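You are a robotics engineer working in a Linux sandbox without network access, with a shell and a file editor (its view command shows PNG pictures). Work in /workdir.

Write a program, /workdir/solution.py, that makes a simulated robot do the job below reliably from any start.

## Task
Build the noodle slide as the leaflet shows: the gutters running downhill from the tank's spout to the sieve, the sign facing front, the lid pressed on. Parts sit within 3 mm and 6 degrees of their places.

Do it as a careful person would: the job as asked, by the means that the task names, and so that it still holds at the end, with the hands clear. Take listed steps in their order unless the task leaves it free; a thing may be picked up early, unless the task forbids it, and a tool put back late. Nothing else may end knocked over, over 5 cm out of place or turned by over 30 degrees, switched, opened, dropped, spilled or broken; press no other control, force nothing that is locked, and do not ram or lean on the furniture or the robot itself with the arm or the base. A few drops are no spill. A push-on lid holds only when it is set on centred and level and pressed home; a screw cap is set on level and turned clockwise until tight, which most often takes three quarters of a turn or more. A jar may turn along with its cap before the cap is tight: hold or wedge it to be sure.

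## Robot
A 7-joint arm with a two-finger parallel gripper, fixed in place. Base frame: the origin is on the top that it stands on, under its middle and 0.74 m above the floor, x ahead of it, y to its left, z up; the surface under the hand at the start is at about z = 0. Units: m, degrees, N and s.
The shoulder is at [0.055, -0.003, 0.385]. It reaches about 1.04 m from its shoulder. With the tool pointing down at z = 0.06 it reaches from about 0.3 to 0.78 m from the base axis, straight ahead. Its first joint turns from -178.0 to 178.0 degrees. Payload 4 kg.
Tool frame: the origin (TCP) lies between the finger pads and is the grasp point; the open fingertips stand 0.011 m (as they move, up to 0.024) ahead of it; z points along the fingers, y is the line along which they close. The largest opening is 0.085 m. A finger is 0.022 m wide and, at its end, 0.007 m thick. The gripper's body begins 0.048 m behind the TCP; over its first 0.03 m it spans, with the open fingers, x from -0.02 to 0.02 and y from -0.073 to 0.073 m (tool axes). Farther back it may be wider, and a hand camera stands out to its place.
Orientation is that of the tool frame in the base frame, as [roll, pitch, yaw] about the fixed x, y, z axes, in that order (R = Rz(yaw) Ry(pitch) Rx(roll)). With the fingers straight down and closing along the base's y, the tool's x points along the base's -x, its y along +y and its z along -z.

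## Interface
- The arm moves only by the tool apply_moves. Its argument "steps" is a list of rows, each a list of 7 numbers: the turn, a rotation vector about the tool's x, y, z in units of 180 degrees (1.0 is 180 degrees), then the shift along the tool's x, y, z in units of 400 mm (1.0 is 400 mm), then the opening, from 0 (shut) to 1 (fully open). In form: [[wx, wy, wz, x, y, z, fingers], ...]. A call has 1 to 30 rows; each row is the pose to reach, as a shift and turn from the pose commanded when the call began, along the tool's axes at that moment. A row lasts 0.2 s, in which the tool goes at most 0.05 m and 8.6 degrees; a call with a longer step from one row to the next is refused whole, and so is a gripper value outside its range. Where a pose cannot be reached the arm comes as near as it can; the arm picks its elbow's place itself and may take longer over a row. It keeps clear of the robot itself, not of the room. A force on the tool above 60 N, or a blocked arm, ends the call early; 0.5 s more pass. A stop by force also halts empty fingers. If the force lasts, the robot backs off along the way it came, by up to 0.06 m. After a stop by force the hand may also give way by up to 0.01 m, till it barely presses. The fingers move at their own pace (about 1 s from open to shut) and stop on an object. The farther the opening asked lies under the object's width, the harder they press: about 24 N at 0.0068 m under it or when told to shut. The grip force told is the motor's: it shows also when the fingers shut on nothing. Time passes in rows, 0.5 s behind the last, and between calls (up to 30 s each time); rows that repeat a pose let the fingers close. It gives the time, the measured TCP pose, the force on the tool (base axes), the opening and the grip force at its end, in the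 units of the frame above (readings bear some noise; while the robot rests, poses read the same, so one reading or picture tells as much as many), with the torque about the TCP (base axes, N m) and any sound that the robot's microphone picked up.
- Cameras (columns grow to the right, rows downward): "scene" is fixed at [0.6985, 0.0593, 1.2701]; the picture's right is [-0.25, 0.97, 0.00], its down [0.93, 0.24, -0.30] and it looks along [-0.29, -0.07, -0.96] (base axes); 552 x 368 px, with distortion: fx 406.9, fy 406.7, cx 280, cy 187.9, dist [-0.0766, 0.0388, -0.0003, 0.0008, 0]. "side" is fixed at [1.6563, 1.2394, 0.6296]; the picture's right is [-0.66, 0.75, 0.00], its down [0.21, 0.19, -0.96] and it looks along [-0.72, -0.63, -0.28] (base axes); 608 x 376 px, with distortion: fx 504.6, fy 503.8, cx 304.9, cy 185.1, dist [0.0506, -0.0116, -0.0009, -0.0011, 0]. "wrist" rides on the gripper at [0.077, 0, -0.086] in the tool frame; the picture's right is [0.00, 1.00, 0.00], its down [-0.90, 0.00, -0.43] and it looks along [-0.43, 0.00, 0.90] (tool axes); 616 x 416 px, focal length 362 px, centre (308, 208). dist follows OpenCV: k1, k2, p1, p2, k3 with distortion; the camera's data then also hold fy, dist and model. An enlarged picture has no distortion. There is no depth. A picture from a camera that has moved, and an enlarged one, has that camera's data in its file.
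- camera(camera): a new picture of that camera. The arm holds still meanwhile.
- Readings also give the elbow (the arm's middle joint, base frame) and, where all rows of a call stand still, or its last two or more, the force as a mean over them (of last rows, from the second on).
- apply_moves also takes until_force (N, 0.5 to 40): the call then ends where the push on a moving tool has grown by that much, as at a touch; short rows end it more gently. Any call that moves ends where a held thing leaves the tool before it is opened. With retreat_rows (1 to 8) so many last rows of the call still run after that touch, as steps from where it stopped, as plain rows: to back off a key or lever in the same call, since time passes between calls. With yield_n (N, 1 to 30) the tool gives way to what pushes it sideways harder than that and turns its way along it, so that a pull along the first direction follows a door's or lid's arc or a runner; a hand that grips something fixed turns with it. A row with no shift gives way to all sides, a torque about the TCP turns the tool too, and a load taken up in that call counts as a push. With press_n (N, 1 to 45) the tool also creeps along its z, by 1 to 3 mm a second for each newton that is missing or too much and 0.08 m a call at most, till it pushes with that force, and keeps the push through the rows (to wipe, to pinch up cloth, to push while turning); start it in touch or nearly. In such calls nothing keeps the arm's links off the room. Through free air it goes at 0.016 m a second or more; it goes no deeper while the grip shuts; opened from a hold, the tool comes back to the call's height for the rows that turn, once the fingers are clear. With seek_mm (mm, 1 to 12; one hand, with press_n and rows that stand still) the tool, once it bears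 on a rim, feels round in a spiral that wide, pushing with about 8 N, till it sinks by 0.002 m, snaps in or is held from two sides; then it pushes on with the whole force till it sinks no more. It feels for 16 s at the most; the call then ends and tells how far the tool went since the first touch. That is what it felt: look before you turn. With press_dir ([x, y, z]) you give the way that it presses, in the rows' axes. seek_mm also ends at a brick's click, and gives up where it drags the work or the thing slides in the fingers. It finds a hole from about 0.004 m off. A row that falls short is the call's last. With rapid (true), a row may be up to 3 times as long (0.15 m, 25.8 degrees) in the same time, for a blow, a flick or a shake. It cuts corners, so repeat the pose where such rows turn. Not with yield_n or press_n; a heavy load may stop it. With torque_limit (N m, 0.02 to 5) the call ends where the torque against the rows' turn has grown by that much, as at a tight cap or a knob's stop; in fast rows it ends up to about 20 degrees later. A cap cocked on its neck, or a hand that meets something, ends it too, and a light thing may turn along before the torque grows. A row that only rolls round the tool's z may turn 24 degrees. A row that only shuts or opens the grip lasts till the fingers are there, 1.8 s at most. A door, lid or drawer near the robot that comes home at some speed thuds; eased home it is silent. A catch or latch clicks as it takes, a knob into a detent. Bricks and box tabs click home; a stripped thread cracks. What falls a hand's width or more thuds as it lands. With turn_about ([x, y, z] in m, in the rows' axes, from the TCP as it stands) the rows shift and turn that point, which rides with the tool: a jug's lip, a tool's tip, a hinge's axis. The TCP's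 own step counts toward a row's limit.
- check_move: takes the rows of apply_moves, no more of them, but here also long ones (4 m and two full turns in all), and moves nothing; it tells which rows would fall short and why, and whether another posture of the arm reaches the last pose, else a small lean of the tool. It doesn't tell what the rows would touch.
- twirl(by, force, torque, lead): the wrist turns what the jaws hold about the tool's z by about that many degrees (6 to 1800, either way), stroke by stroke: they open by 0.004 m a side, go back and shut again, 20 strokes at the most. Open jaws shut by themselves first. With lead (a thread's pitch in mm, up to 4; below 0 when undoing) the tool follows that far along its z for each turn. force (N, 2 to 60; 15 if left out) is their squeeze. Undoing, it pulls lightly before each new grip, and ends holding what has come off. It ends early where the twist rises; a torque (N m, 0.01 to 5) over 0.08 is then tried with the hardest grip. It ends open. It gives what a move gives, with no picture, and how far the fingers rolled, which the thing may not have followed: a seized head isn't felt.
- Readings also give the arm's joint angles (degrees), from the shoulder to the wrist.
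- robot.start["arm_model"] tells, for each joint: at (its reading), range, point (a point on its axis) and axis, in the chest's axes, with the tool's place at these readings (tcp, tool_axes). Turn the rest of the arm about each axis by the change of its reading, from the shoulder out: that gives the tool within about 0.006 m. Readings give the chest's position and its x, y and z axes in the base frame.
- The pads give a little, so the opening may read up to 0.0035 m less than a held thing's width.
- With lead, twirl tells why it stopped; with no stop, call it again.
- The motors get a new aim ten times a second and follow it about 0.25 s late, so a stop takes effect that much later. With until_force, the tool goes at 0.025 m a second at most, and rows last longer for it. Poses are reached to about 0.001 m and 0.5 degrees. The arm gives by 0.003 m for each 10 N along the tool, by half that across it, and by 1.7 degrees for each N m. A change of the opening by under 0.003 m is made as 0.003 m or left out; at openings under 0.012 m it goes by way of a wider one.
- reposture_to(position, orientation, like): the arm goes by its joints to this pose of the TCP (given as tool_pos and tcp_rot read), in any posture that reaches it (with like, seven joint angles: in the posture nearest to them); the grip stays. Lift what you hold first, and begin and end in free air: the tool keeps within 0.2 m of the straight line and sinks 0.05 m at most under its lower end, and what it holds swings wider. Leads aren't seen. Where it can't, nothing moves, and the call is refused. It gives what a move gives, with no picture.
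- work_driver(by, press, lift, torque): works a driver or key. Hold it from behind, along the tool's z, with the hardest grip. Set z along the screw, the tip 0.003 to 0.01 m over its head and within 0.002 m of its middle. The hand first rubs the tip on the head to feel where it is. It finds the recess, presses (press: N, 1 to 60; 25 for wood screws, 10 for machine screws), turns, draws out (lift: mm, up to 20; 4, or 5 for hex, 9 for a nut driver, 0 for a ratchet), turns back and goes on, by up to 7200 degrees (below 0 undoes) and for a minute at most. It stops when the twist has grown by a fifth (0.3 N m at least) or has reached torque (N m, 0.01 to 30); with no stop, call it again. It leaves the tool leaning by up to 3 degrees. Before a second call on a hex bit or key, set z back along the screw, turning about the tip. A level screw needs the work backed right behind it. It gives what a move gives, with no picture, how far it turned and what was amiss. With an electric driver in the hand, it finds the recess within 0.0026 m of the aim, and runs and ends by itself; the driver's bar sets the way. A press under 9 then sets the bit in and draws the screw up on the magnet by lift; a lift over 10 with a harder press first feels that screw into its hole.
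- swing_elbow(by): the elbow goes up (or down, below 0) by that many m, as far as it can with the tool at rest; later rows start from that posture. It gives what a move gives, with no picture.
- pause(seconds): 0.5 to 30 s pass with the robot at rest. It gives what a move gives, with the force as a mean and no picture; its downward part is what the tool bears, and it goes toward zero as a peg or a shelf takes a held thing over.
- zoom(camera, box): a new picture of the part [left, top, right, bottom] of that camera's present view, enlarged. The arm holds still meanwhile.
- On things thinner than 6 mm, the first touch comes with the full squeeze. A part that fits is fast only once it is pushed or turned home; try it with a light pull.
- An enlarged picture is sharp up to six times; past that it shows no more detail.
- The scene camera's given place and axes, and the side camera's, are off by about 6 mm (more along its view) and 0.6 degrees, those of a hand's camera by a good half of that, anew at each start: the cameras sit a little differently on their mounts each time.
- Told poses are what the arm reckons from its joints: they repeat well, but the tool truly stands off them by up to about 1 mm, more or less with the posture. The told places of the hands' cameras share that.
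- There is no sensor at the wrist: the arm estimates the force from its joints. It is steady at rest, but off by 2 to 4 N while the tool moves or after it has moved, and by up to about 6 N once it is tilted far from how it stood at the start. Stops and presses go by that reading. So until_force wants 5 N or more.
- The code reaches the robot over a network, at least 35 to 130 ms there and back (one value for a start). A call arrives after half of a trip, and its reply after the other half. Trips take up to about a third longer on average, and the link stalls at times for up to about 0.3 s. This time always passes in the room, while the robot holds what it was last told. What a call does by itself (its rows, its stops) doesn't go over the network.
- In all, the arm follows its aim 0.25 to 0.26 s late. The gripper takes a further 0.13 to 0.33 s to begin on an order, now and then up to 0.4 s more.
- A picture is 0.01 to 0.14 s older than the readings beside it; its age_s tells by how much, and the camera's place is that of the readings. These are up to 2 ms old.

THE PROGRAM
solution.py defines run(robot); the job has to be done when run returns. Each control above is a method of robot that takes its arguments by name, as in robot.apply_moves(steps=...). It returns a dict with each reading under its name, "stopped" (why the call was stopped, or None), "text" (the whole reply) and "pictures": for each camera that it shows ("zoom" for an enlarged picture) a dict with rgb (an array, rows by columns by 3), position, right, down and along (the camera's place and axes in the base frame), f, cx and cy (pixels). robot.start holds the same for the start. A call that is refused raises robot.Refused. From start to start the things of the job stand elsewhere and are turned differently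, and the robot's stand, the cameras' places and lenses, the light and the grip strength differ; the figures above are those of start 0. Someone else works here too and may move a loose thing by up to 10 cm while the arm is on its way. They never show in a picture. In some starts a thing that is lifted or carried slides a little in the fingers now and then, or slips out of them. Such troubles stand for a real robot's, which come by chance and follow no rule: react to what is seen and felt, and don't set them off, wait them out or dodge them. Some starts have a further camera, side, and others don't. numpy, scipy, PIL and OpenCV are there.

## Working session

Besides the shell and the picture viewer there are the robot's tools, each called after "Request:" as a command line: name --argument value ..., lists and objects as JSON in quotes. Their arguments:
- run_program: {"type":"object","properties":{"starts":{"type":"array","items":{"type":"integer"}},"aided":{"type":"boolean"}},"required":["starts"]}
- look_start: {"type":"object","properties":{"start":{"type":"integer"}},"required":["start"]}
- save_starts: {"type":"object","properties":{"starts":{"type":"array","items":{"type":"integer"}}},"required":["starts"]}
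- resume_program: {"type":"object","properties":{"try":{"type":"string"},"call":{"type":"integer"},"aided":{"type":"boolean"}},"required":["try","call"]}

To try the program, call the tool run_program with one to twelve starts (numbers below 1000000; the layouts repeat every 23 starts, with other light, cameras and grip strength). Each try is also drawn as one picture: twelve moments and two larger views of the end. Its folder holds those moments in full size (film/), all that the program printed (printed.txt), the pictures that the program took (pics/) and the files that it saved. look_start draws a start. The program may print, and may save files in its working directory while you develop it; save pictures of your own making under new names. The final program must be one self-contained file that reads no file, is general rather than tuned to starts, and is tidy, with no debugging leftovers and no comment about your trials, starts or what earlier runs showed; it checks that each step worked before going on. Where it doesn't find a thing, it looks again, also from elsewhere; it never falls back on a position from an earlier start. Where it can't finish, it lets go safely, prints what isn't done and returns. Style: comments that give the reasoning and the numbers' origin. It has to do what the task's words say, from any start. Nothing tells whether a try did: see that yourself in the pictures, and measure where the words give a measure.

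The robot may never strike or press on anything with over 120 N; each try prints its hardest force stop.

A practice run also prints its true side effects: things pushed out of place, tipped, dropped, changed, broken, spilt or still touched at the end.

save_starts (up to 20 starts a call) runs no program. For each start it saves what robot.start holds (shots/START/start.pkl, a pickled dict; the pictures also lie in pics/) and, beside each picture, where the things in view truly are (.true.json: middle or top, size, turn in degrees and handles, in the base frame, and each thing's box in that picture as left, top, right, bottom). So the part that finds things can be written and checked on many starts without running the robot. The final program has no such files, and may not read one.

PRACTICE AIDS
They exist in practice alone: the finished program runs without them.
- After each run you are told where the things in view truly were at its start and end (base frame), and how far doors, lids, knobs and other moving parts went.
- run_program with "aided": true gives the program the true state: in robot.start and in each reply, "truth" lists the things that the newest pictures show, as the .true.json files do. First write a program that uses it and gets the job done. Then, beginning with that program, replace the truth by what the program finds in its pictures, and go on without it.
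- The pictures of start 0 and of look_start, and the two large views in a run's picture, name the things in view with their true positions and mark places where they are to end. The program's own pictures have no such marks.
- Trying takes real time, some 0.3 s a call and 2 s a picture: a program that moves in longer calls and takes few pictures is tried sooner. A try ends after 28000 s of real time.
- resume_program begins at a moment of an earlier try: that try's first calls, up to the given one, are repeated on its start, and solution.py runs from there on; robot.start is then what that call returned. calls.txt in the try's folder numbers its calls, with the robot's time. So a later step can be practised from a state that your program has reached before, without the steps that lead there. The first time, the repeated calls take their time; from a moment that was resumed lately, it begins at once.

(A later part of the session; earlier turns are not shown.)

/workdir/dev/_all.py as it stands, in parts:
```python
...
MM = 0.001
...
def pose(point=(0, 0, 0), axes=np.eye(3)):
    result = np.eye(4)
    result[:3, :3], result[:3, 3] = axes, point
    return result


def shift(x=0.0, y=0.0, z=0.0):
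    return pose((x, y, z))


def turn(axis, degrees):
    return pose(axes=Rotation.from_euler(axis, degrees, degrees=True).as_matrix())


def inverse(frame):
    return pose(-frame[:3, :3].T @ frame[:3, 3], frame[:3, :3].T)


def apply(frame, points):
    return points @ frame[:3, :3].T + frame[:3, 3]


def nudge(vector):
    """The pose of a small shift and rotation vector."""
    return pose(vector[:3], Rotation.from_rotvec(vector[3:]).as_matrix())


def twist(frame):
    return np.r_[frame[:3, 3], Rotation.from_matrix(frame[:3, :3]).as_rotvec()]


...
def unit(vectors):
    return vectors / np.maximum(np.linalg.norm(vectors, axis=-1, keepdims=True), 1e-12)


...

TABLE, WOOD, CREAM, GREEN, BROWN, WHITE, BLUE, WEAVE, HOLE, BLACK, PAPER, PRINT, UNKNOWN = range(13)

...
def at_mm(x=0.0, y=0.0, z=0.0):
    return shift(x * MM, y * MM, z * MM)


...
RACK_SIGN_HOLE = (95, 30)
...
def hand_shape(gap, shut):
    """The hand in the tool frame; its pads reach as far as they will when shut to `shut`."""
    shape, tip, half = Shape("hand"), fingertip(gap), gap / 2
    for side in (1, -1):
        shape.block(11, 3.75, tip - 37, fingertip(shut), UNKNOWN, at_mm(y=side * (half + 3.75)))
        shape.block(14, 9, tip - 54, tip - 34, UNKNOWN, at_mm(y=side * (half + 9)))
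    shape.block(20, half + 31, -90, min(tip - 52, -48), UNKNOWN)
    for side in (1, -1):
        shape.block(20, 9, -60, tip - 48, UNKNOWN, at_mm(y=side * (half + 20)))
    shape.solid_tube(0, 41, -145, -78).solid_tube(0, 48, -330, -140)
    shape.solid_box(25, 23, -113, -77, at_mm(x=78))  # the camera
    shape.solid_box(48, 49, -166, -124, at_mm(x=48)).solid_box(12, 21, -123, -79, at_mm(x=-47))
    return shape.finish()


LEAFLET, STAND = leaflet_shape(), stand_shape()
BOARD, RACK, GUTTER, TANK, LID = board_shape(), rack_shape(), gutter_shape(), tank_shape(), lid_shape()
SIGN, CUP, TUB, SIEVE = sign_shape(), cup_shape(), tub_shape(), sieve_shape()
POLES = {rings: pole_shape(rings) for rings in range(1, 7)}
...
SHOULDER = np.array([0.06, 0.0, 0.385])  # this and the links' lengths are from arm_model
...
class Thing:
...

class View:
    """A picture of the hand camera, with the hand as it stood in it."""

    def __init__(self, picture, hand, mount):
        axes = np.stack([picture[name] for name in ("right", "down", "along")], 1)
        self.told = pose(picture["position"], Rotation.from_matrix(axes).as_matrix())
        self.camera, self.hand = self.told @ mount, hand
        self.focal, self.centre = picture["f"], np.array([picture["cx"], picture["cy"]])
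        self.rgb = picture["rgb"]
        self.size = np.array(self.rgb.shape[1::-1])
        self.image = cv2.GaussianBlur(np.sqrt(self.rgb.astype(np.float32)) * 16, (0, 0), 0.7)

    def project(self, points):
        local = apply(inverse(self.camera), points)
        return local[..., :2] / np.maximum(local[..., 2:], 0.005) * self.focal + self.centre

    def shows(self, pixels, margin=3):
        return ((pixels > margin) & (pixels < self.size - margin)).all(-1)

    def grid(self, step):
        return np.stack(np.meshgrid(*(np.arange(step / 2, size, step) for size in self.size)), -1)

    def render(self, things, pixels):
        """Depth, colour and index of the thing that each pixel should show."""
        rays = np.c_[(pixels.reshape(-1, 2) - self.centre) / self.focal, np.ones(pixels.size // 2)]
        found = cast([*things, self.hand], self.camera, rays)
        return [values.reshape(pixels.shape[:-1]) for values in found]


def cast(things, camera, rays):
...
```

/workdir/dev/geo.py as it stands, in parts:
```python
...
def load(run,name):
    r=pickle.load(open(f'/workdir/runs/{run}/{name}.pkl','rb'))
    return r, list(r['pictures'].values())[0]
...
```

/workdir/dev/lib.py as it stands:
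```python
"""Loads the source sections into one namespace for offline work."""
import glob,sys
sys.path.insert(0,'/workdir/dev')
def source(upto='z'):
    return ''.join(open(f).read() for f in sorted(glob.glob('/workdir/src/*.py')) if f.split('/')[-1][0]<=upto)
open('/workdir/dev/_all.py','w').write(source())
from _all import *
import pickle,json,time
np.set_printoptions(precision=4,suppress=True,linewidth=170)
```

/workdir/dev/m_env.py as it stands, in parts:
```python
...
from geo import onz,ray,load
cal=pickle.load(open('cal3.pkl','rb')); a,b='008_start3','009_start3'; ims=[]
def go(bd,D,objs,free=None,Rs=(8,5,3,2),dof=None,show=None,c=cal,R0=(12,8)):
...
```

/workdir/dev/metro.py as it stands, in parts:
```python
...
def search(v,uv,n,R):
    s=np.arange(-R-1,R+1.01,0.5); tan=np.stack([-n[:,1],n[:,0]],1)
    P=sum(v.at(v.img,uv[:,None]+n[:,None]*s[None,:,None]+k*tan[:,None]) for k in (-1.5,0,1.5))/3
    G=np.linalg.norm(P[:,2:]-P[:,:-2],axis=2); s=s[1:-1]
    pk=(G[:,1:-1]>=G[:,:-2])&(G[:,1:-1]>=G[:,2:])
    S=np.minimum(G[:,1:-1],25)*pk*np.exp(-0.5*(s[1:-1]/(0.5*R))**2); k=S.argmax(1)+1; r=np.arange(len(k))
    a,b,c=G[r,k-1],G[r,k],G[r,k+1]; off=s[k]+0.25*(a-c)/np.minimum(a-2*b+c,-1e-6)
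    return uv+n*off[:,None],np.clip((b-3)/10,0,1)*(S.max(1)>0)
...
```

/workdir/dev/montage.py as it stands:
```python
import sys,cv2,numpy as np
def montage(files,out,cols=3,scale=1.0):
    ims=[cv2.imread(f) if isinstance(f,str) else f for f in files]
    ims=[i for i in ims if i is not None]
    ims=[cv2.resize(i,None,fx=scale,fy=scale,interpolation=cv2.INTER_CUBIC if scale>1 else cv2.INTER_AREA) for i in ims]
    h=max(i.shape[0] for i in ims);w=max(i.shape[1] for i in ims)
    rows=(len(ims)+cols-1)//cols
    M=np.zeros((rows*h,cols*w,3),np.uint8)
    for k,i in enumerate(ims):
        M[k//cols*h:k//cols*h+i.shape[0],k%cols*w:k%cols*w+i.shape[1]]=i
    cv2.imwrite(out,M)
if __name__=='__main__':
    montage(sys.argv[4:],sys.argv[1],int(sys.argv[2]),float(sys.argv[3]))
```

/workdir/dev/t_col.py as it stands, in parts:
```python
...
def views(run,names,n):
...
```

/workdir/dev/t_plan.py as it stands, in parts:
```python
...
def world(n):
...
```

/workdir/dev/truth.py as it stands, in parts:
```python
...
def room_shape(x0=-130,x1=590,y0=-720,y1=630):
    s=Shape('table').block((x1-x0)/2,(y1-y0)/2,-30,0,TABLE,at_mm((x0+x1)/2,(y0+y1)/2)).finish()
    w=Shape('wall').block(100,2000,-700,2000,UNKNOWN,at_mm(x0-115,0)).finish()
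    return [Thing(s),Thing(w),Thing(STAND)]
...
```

View /workdir/view/fing.png

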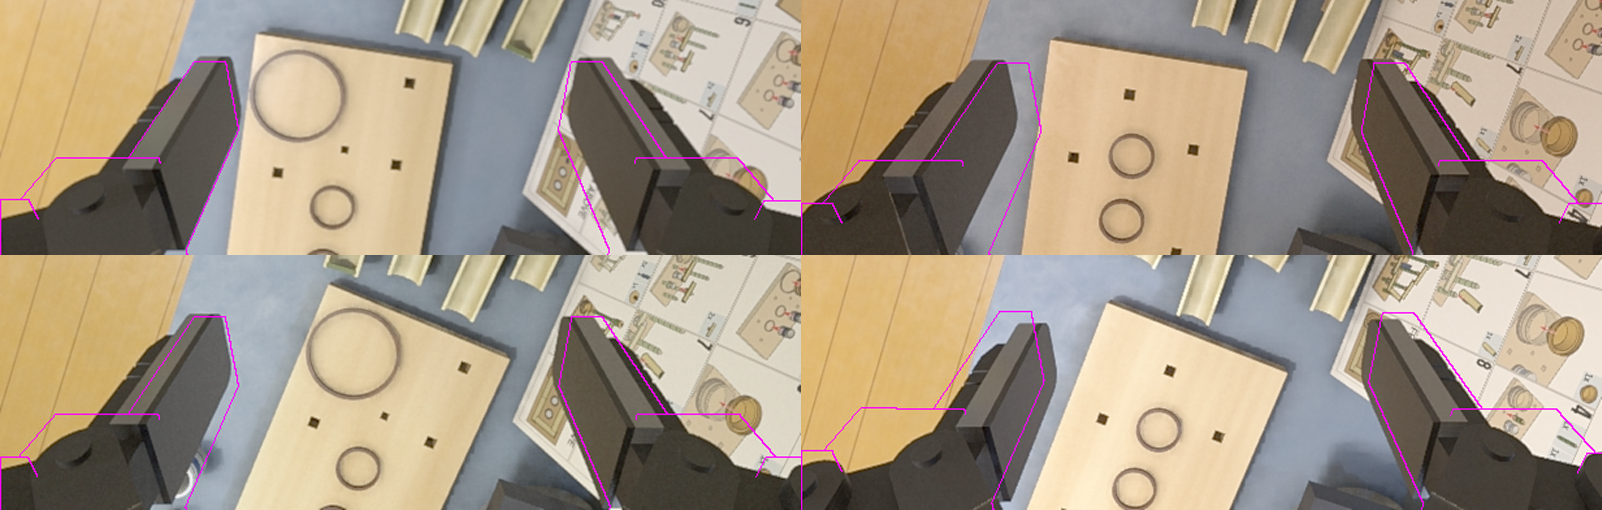

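```bash
cd /workdir && python3 - <<'E'
s=open('src/b_shapes.py').read()
s=s.replace('''        shape.block(14, 9, tip - 54''','''        shape.block(8, 3, tip - 37, tip - 6, UNKNOWN, at_mm(y=side * (half + 8)))
        shape.block(14, 9, tip - 54''')
s=s.replace("TABLE, WOOD, CREAM, GREEN, BROWN, WHITE, BLUE, WEAVE, HOLE, BLACK, PAPER, PRINT, UNKNOWN = range(13)","TABLE, WOOD, CREAM, GREEN, BROWN, WHITE, BLUE, WEAVE, HOLE, PAPER, PRINT, UNKNOWN = range(12)")
open('src/b_shapes.py','w').write(s)
E
cat > src/e_colours.py <<'E'


# -------------------------------------------------------------------- colours

# Each colour is a mixture of Gaussians, fitted to labelled pictures. A row holds the share in
# per cent, then the means and the spreads of warmth, greenness and brightness (see `tones`),
# in hundredths and relative to the table top.
COLOURS = {
}
TONE_LOW, TONE_STEP, TONE_BINS = np.array([-1.6, -0.5, -2.6]), np.array([0.035, 0.02, 0.12]), (110, 70, 32)


def tones(rgb):
    """In logarithms, exposure and colour cast only add a constant to these three."""
    red, green, blue = np.moveaxis(np.log(rgb.astype(np.float32) + 4), -1, 0)
    return np.stack([red - blue, green - (red + blue) / 2, green], -1)


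@functools.cache
def evidence_table():
    """For each bin of tones, the logarithm of each colour's probability."""
    centres = TONE_LOW + (np.indices(TONE_BINS).reshape(3, -1).T + 0.5) * TONE_STEP
    density = np.zeros((len(centres), UNKNOWN + 1), np.float32)
    for colour, rows in COLOURS.items():
        for share, *numbers in np.array(rows) / 100:
            mean, spread = numbers[:3], numbers[3:]
            density[:, colour] += share / np.prod(spread) * np.exp(-0.5 * (((centres - mean) / spread) ** 2).sum(1))
    density[:, UNKNOWN] = 1.0  # tones that fit nothing speak for no colour
    table = np.log(density / density.sum(1, keepdims=True) + 0.004)
    table[:, UNKNOWN] = -1.5
    return table
E
mv src/e_sight.py src/f_sight.py
python3 - <<'E'
s=open('/workdir/src/f_sight.py').read()
old=s[s.index("class View:"):s.index("    def project(")]
new='''class View:
    """A picture of the hand camera, with the hand as it stood in it.

    `mount` is the camera's error on its mount; all views share the one array.
    """

    def __init__(self, picture, hand, mount):
        axes = np.stack([picture[name] for name in ("right", "down", "along")], 1)
        self.told = pose(picture["position"], Rotation.from_matrix(axes).as_matrix())
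        self.mount, self.hand = mount, hand
        self.focal, self.centre = picture["f"], np.array([picture["cx"], picture["cy"]])
        self.size = np.array(picture["rgb"].shape[1::-1])
        smooth = cv2.GaussianBlur(picture["rgb"].astype(np.float32), (0, 0), 0.7)
        self.image, self.tones, self.bins = np.sqrt(smooth) * 16, tones(smooth), None

    @property
    def camera(self):
        return self.told @ self.mount

    def balance(self, table_tone):
        index = ((self.tones - table_tone - TONE_LOW) / TONE_STEP).astype(int)
        self.bins = np.ravel_multi_index(np.moveaxis(index, -1, 0), TONE_BINS, mode="clip")
        return self

    def evidence(self, pixels, colours):
        column, row = np.moveaxis(np.clip(pixels, 0, self.size - 1).astype(int), -1, 0)
        return evidence_table()[self.bins[row, column], colours]

'''
s=s.replace(old,new)
s+='''

def outline(view, thing, scene, spacing):
    """Points on the thing's visible edges, their pixels, and the directions across the edges there."""
    shape, eye = thing.shape, view.camera[:3, 3]
    vertices = apply(thing.pose, shape.vertices)
    facing = (shape.normals @ thing.pose[:3, :3].T * (vertices[shape.faces[:, 0]] - eye)).sum(1) < 0
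    left, right = facing[shape.edges[:, 2]], facing[shape.edges[:, 3]]
    starts, ends = vertices[shape.edges[(left != right) | (left & shape.marked), :2].T]
    sights = (starts + ends) / 2 - eye
    lengths = np.linalg.norm(np.cross(ends - starts, sights), axis=1) / (sights ** 2).sum(1) * view.focal
    passed = np.r_[0, np.cumsum(lengths)]
    marks = np.arange(spacing / 2, passed[-1], spacing)
    edge = np.searchsorted(passed, marks) - 1
    along = (ends - starts)[edge]
    points = starts[edge] + along * ((marks - passed[edge]) / lengths[edge])[:, None]
    pixels, depth = view.project(points), apply(inverse(view.camera), points)[:, 2]
    keep = view.shows(pixels) & (depth > 0.02)
    keep[keep] = view.render(scene, pixels[keep])[0] > depth[keep] - 0.7 * MM
    tangent = unit(view.project(points + unit(along) * 0.1 * MM) - pixels)
    return points[keep], pixels[keep], (tangent[:, ::-1] * [1, -1])[keep]


def match_edges(view, thing, scene, reach):
    """Looks for the thing's edges up to `reach` (m) from where they should be.

    Returns the edge points, how their pixels move across the edge for a move of the point,
    how far off the edge was found (pixels), the weight of that find and the search width.
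    """
    pixel_size = max(np.linalg.norm(thing.middle - view.camera[:3, 3]), 0.1) / view.focal
    spacing = np.clip(thing.shape.radius / pixel_size / 25, 2.5, 7)
    points, pixels, across = outline(view, thing, scene, spacing)
    width = int(np.clip(reach / pixel_size, 2, 30)) + 1
    steps, sides = np.arange(-width, width + 1), np.array([-5, -3, -1.5, 1.5, 3, 5])
    _, colours, owners = view.render(scene, pixels[:, None] + across[:, None] * sides[:, None])
    # Creases within one colour are easily mistaken, so they count only in the final narrow search.
    keep = (owners != len(scene)).all(1) & ((colours[:, 1] != colours[:, 4]) | (reach < 2 * MM)
                                           | (colours[:, 2] != colours[:, 3]))
    points, pixels, across, colours = points[keep], pixels[keep], across[keep], colours[keep]
    if not len(points):
        return None

    def across_edge(offsets):
        return pixels[:, None] + across[:, None] * offsets[:, None]

    line_ = (across_edge(np.arange(-width - 1, width + 2)) - 0.5).astype(np.float32)
    tangent = (across[:, None, ::-1] * [1, -1]).astype(np.float32)
    profile = sum(cv2.remap(view.image, line_ + tangent * off, None, cv2.INTER_LINEAR,
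                            borderMode=cv2.BORDER_REPLICATE) for off in (-1.5, 0, 1.5)) / 3
    slope = np.linalg.norm(profile[:, 2:] - profile[:, :-2], axis=2) / 2
    likeness = np.mean([view.evidence(across_edge(steps + side), colours[:, [k]])
                        for k, side in enumerate(sides)], 0)
    peak = (slope[:, 1:-1] >= slope[:, :-2]) & (slope[:, 1:-1] >= slope[:, 2:])
    merit = likeness + np.log(np.minimum(slope, 20) + 1) - (steps / width) ** 2
    row, best = np.arange(len(points)), np.where(peak, merit[:, 1:-1], -np.inf).argmax(1) + 1
    before, at, after = slope[row, best - 1], slope[row, best], slope[row, best + 1]
    offsets = steps[best] + np.clip(0.5 * (before - after) / np.minimum(before - 2 * at + after, -1e-6), -1, 1)
    weights = peak.any(1) * np.clip((at - 1.5) / 5, 0, 1) * np.clip((likeness[row, best] + 4) / 2, 0, 1)
    local = apply(inverse(view.camera), points)
    motion = np.c_[across, -(across * local[:, :2]).sum(1) / local[:, 2]] * view.focal / local[:, 2:]
    return points, motion @ view.camera[:3, :3].T, offsets, weights, np.full(len(points), width)


# How far a pose may be off: shifts along x, y, z in mm, then turns about them in degrees.
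RESTING, KNOWN_MOUNT = (20, 20, 0.2, 0.1, 0.1, 20), (1e-3,) * 6


def fit(things, views, scene, spread=RESTING, reaches=(8, 5, 3, 1.8, 1.2), axes=np.eye(3), mount=KNOWN_MOUNT):
    """Moves the things' poses, and the camera's mount, till the edges lie on those in the views."""
    spreads = np.array([spread] * len(things) + [mount]) * np.repeat([MM, np.radians(1)], 3)
    total = np.zeros(spreads.shape)
    for reach in reaches:
        rows, found = [], []
        for (index, thing), view in itertools.product(enumerate(things), views):
            match = match_edges(view, thing, scene, reach * MM)
            if match:
                points, motion, *result = match
                block = np.zeros((len(points), *spreads.shape))
                block[:, index] = np.c_[motion @ axes, np.cross(points - thing.middle, motion) @ axes]
                motion = motion @ view.camera[:3, :3]
                block[:, -1] = -np.c_[motion, np.cross(apply(inverse(view.camera), points), motion)]
                rows.append(block.reshape(len(points), -1))
                found.append(result)
        if not rows:
            return
        rows = np.concatenate(rows) * spreads.ravel()
        offsets, weights, widths = np.concatenate(found, 1)
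        step = np.zeros(spreads.size)
        for scale in (1.0, 0.5, 0.3, 0.2, 0.2):  # ever less trust in edges that disagree with the rest
            trust = weights / (1 + ((offsets - rows @ step) / (scale * widths)) ** 2)
            step = np.linalg.solve(rows.T * trust @ rows + np.eye(len(step)),
                                   rows.T @ (trust * offsets) - (total / spreads).ravel())
        step = step.reshape(spreads.shape) * spreads
        total += step
        for thing, move in zip(things, step):
            pivot = pose(thing.middle, axes)
            thing.pose = pivot @ nudge(move) @ inverse(pivot) @ thing.pose
        views[0].mount[:] = views[0].mount @ nudge(step[-1])
'''
open('/workdir/src/f_sight.py','w').write(s)
E
cat > dev/vis.py <<'E'
from t_plan import *
from montage import montage
import _all
def tool_of(r): return pose(r['tool_pos'],Rotation.from_euler('xyz',r['tcp_rot'],degrees=True).as_matrix())
def load_views(run,names,n,mount=None):
    st=pickle.load(open(f'/workdir/shots/{n}/start.pkl','rb')); mount=np.eye(4) if mount is None else mount
    m=inverse(View(st['pictures']['wrist'],None,mount).told)@tool_of(st); out=[]
    for k in names:
        if not glob.glob(f'/workdir/runs/{run}/{k}.pkl'): continue
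        p=list(pickle.load(open(f'/workdir/runs/{run}/{k}.pkl','rb'))['pictures'].values())[0]
        v=View(p,None,mount); v.hand=Thing(hand_shape(85,85),v.told@m); v.rgb=p['rgb']; out.append(v)
    return out
SETS=[(f'010_start{n}',[f's{k}' for k in range(6)],n) for n in (4,5,6,7,8,10)]+[(f'007_start{n}','right mid left left2 c1 c2 c3 c4'.split(),n) for n in range(4)]
def draw(v,things,scene=None,scale=1,gamma=0.8):
    im=(255*(v.rgb[:,:,::-1]/255.)**gamma).astype(np.uint8); im=cv2.resize(im,None,fx=scale,fy=scale,interpolation=cv2.INTER_CUBIC)
    for t in things:
        for u in outline(v,t,scene or things,3)[1]*scale: im[int(u[1]),int(u[0])]=(255,0,255)
    return im
def table_tone0(views):
    T=[]
    for v in views:
        g=v.grid(8); rays=np.concatenate([(g-v.centre)/v.focal,np.ones(g.shape[:2]+(1,))],-1)@v.camera[:3,:3].T
        X=v.camera[:3,3]-rays*(v.camera[2,3]/rays[...,2:]); r=np.linalg.norm(X[...,:2]-SHOULDER[:2],axis=-1)
        T.append(v.tones[4::8,4::8][(r>.25)&(r<.55)&(X[...,0]>.1)&(g[...,1]<260)])
    T=np.concatenate(T); return np.median(T[T[:,0]<np.percentile(T[:,0],40)],0)
E
cat > dev/t_boot.py <<'E'
from vis import *
_all.evidence_table=lambda: np.zeros((np.prod(TONE_BINS),UNKNOWN+1),np.float32)
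out=[]
for run,names,n in SETS:
    W=[t for t in world(n) if t.shape not in (TANK,LID,SIGN)]; V=load_views(run,names,n); tt=table_tone0(V)
    for v in V: v.balance(tt)
    P=[t for t in W if t.shape.name not in ('table','wall','stand','leaflet')]; P0=[t.pose.copy() for t in P]
    t0=time.time(); fit(P,V,W,spread=(.05,.05,.2,.1,.1,.1),reaches=(8,5,3),mount=(3,3,4,.4,.4,.4)); fit(P,V,W,spread=(1,1,.2,.1,.1,1),reaches=(3,1.8,1.2),mount=(3,3,4,.4,.4,.4))
    m=twist(V[0].mount); e=np.array([t.pose[:2,3]-p[:2,3] for t,p in zip(P,P0)])*1e3
    print(n,tt,'mount',np.round(m[:3]*1e3,1),np.round(np.degrees(m[3:]),2),'err',np.abs(e).max(0).round(1),e.mean(0).round(1),round(time.time()-t0,1),flush=True)
    out.append((run,names,n,V[0].mount,tt,[(t.shape.name,t.pose) for t in P]))
    if n==7: montage([draw(v,P+[v.hand],W) for v in V],'/workdir/view/boot_a.png',3,0.85)
pickle.dump(out,open('boot.pkl','wb'))
E
cd dev && python3 t_boot.py
```

```text
Traceback (most recent call last):
  File "/workdir/dev/t_boot.py", line 2, in <module>
    _all.evidence_table=lambda: np.zeros((np.prod(TONE_BINS),UNKNOWN+1),np.float32)
    ^^^^
NameError: name '_all' is not defined. Did you mean: 'all'?
```

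View /workdir/view/boot_a.png

```text
The path /workdir/view/boot_a.png does not exist. Please provide a valid path.
```

```bash
cd /workdir/dev && sed -i 's/^from vis import \*/from vis import *\nimport _all/' t_boot.py && export OMP_NUM_THREADS=1 && python3 t_boot.py
```

```text
4 [-0.2302 -0.0065  4.9047] mount [-1.3  2.5  0.7] [-0.21  0.05  0.02] err [1.8 2.5] [-0.8  0.7] 3.0
5 [-0.215  -0.0242  5.0406] mount [-1.  -1.  -9.1] [ 0.17 -0.27  0.7 ] err [2.  2.1] [ 0.7 -0.8] 3.0
6 [-0.2272 -0.0197  5.0525] mount [3.2 0.7 6.1] [ 0.35  0.24 -0.1 ] err [1.9 1.9] [-1.3  0.4] 3.1
7 [-0.0757 -0.0206  4.7102] mount [4.1 2.7 3.1] [0.15 0.29 0.12] err [1.7 1.5] [-1.1 -0.1] 3.0
8 [-0.1941  0.0116  5.0015] mount [ 1.7  1.2 -1.4] [-0.15 -0.09 -0.33] err [2.1 2.4] [-1.5  0.9] 3.4
10 [-0.2119 -0.0143  4.7896] mount [ 0.2 -3.4 -5. ] [-0.09 -0.25  0.05] err [2.  1.4] [-1.1  0.4] 3.4
0 [-0.2125 -0.0015  4.9904] mount [-1.3  1.9 -0.2] [ 0.33  0.2  -0.07] err [1.9 1.6] [ 1.2 -0.2] 3.7
1 [-0.1654  0.0114  5.0388] mount [-0.8 -2.5 -1.1] [-0.15  0.21  0.12] err [2.8 1.5] [1.9 0.2] 3.0
2 [-0.207   0.0019  4.9122] mount [-2.4 -1.4 -5.5] [ 0.28 -0.06 -0.15] err [1.4 1.8] [-0.8  1.1] 4.1
3 [-0.1866  0.0025  4.9052] mount [-0.5  1.6 -0.9] [-0.17 -0.17  0.42] err [0.8 1.6] [ 0.2 -0.5] 3.9
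```

View /workdir/view/boot_a.png

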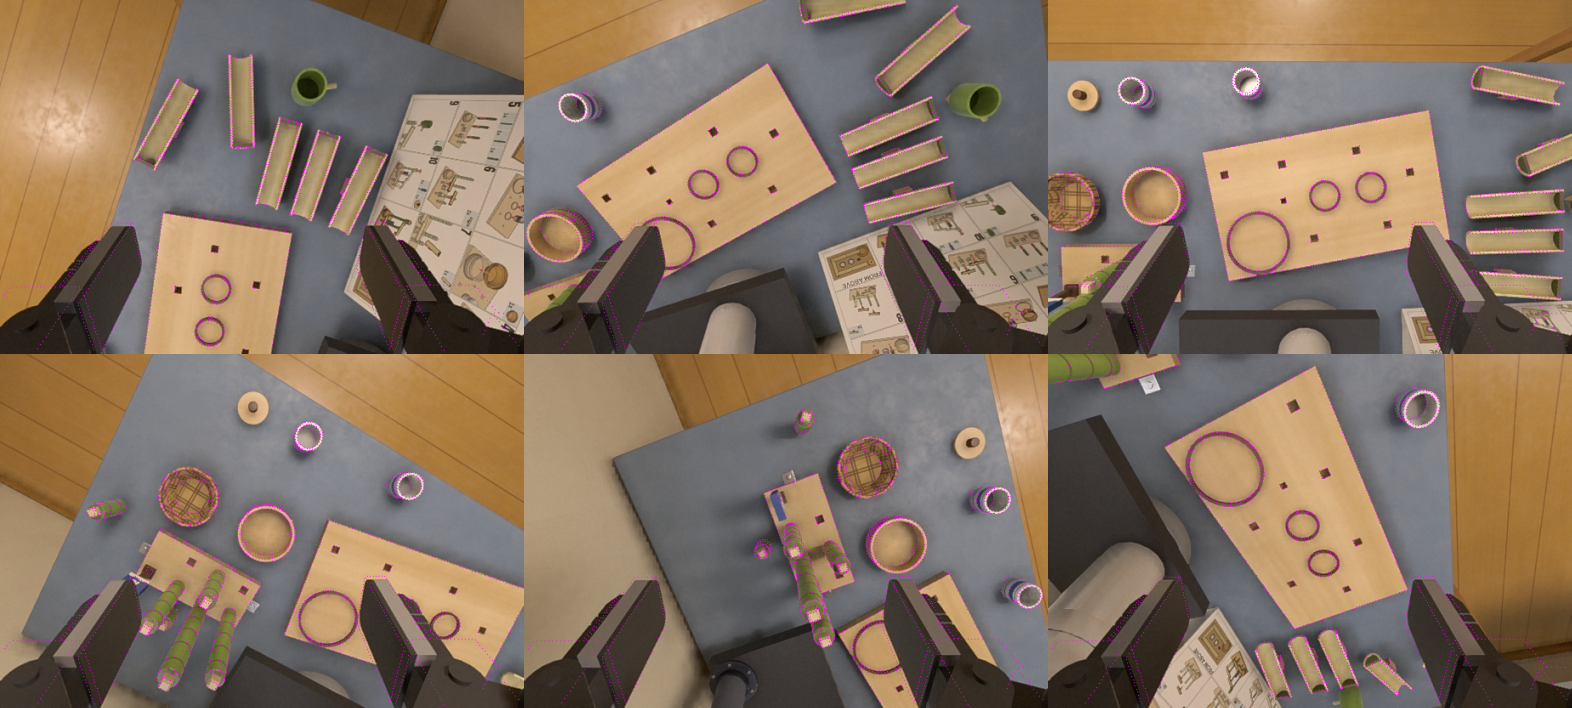

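```bash
cd /workdir/dev && cat > gmm.py <<'E'
import numpy as np,re
NAMES='TABLE WOOD CREAM GREEN BROWN WHITE BLUE WEAVE HOLE PAPER PRINT'.split()
K=dict(TABLE=3,WOOD=3,CREAM=3,GREEN=3,BROWN=3,WHITE=2,BLUE=2,WEAVE=2,HOLE=2,PAPER=2,PRINT=2)
def em(X,k,seed=0):
    best=None
    for s in range(4):
        r=np.random.default_rng(s); mu=X[r.choice(len(X),k)]; sd=np.tile(X.std(0),(k,1)); w=np.ones(k)/k
        for it in range(60):
            P=w/np.prod(sd,1)*np.exp(-.5*(((X[:,None]-mu)/sd)**2).sum(2)); tot=P.sum(1,keepdims=True)+0.6
            R=P/tot; n=R.sum(0)+1e-9; w=n/n.sum(); mu=R.T@X/n[:,None]; sd=np.sqrt(np.maximum(R.T@X**2/n[:,None]-mu**2,0)+np.array([.015,.008,.06])**2)
        L=np.log(tot).mean()
        if best is None or L>best[0]: best=L,w,mu,sd
    return best[1:]
def write(D):
    out='COLOURS = {\n'
    for c,name in enumerate(NAMES):
        X=np.concatenate(D[c]); X=X[np.random.default_rng(0).permutation(len(X))[:20000]]
        w,mu,sd=em(X,K[name]); sd=sd*1.15; o=np.argsort(-w)
        out+=f'    {name}: ['+', '.join('('+', '.join(str(int(round(100*x))) for x in (w[i],*mu[i],*sd[i]))+')' for i in o)+'],\n'
    out+='}\n'; print(out)
    s=open('/workdir/src/e_colours.py').read(); s=re.sub(r'COLOURS = \{.*?\}\n',out,s,flags=re.S); open('/workdir/src/e_colours.py','w').write(s)
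E
cat > t_train.py <<'E'
from vis import *
import gmm
SH={s.name:s for s in [BOARD,RACK,GUTTER,TANK,LID,SIGN,CUP,TUB,SIEVE,LEAFLET,*POLES.values()]}
D={c:[] for c in range(UNKNOWN)}; rng=np.random.default_rng(0)
def collect(V,W,tt,cap=600):
    for v in V:
        g=v.grid(1); c=np.concatenate([v.render(W,g[i:i+52])[1] for i in range(0,416,52)]); hand=cv2.dilate((v.render([],v.grid(4))[2]==0).astype(np.uint8),np.ones((7,7))).repeat(4,0).repeat(4,1)
        for k in range(UNKNOWN):
            m=(cv2.erode((c==k).astype(np.uint8),np.ones((3,3) if k!=TABLE else (5,5)))>0)&(hand==0); X=v.tones[m]-tt
            D[k].append(X[rng.permutation(len(X))[:cap]])
for run,names,n,mount,tt,P in pickle.load(open('boot.pkl','rb')):
    W=[Thing(SH[a],b) for a,b in P]+room_shape()+[Thing(LEAFLET,shift(.09,-.4))]
    if n in (1,6,7,10): W.append(Thing(SIGN,shift(.17,.36)@turn('z',90)@at_mm(*RACK_SIGN_HOLE,7)))
    if n==3: W+=[Thing(SIGN,shift(.1864,.4964,.0123)@turn('z',-.8)@turn('x',-92.7)),Thing(LID,shift(.4998,.48)),Thing(TANK,shift(.2229,-.5599)@turn('z',-149))]
    collect(load_views(run,names,n,mount),W,tt)
    if n==3:
        for r in ('008_start3','009_start3'):
            nm=[f.split('/')[-1][:-4] for f in sorted(glob.glob(f'/workdir/runs/{r}/*.pkl'))]
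            collect(load_views(r,nm[::2],n,mount),W,tt,200)
print({k:sum(map(len,x)) for k,x in D.items()}); pickle.dump(D,open('colours0.pkl','wb')); gmm.write(D)
E
time python3 t_train.py
```

```text
Traceback (most recent call last):
  File "/workdir/dev/t_train.py", line 19, in <module>
    collect(load_views(r,nm[::2],n,mount),W,tt,200)
    ~~~~~~~^^^^^^^^^^^^^^^^^^^^^^^^^^^^^^^^^^^^^^^^
  File "/workdir/dev/t_train.py", line 9, in collect
    m=(cv2.erode((c==k).astype(np.uint8),np.ones((3,3) if k!=TABLE else (5,5)))>0)&(hand==0); X=v.tones[m]-tt
      ~~~~~~~~~~~~~~~~~~~~~~~~~~~~~~~~~~~~~~~~~~~~~~~~~~~~~~~~~~~~~~~~~~~~~~~~~~~~^^~~~~~~~~
ValueError: operands could not be broadcast together with shapes (378,608) (376,608) 

real	0m35.843s
user	1m10.534s
sys	0m0.409s
```

```bash
cd /workdir/dev && sed -i 's/^    for v in V:$/    for v in V:\n        if tuple(v.size)!=(616,416) or np.linalg.norm(v.told[:3,3]-[.3,0,.3])>.75: continue/' t_train.py && export OMP_NUM_THREADS=1 OPENBLAS_NUM_THREADS=1 && time python3 t_train.py && cat > t_cls.py <<'E'
from vis import *
PAL=np.array([(150,110,70),(110,180,230),(180,240,240),(40,160,60),(30,50,100),(255,255,255),(200,40,20),(0,110,220),(0,0,0),(180,180,180),(255,200,150),(255,0,255)],np.uint8)
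def classes(v):
    T=evidence_table()[:,:UNKNOWN]; c=np.where(T.max(1)>-2,T.argmax(1),UNKNOWN); return PAL[c[v.bins]]
if __name__=='__main__':
    ims=[]
    for s,k in ((0,4),(3,4),(1,0),(4,3),(9,2),(5,2)):
        run,names,n=SETS[s]; V=load_views(run,names,n); tt=table_tone0(V); ims.append(classes(V[k].balance(tt)))
    montage(ims,'/workdir/view/cls_a.png',3,0.85)
E
python3 t_cls.py
```

```text
{0: 45000, 1: 44200, 2: 39389, 3: 33015, 4: 29547, 5: 30135, 6: 7294, 7: 19401, 8: 20752, 9: 27642, 10: 1930}
COLOURS = {
    TABLE: [(91, 0, 0, -13, 4, 1, 23), (8, 4, 1, -66, 7, 2, 30), (1, 17, 3, -124, 8, 2, 25)],
    WOOD: [(68, 73, 10, 25, 6, 2, 13), (25, 63, 9, 37, 8, 2, 11), (7, 78, 10, -41, 12, 3, 38)],
    CREAM: [(55, 65, 14, 16, 5, 2, 17), (28, 55, 11, 35, 6, 2, 16), (18, 76, 17, -4, 6, 2, 20)],
    GREEN: [(39, 88, 47, -13, 8, 4, 21), (39, 80, 37, -46, 13, 6, 40), (21, 61, 28, -36, 11, 5, 19)],
    BROWN: [(44, 67, -2, -55, 11, 3, 22), (40, 89, 3, -69, 9, 3, 21), (16, 111, 8, -98, 11, 4, 27)],
    WHITE: [(86, 25, 2, -7, 6, 1, 50), (14, 9, 0, -40, 7, 1, 26)],
    BLUE: [(66, -39, -8, -86, 20, 3, 26), (34, -55, -13, -49, 25, 2, 17)],
    WEAVE: [(81, 95, 13, -23, 8, 3, 27), (19, 115, 17, -64, 10, 3, 29)],
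    HOLE: [(68, 90, 11, -70, 12, 3, 32), (32, 121, 19, -114, 15, 5, 33)],
    PAPER: [(59, 36, 3, 25, 5, 1, 17), (41, 47, 6, -24, 39, 6, 27)],
    PRINT: [(64, 21, 0, 32, 11, 3, 20), (36, -34, -9, -42, 36, 3, 35)],
}

real	0m46.690s
user	0m46.241s
sys	0m0.321s
```

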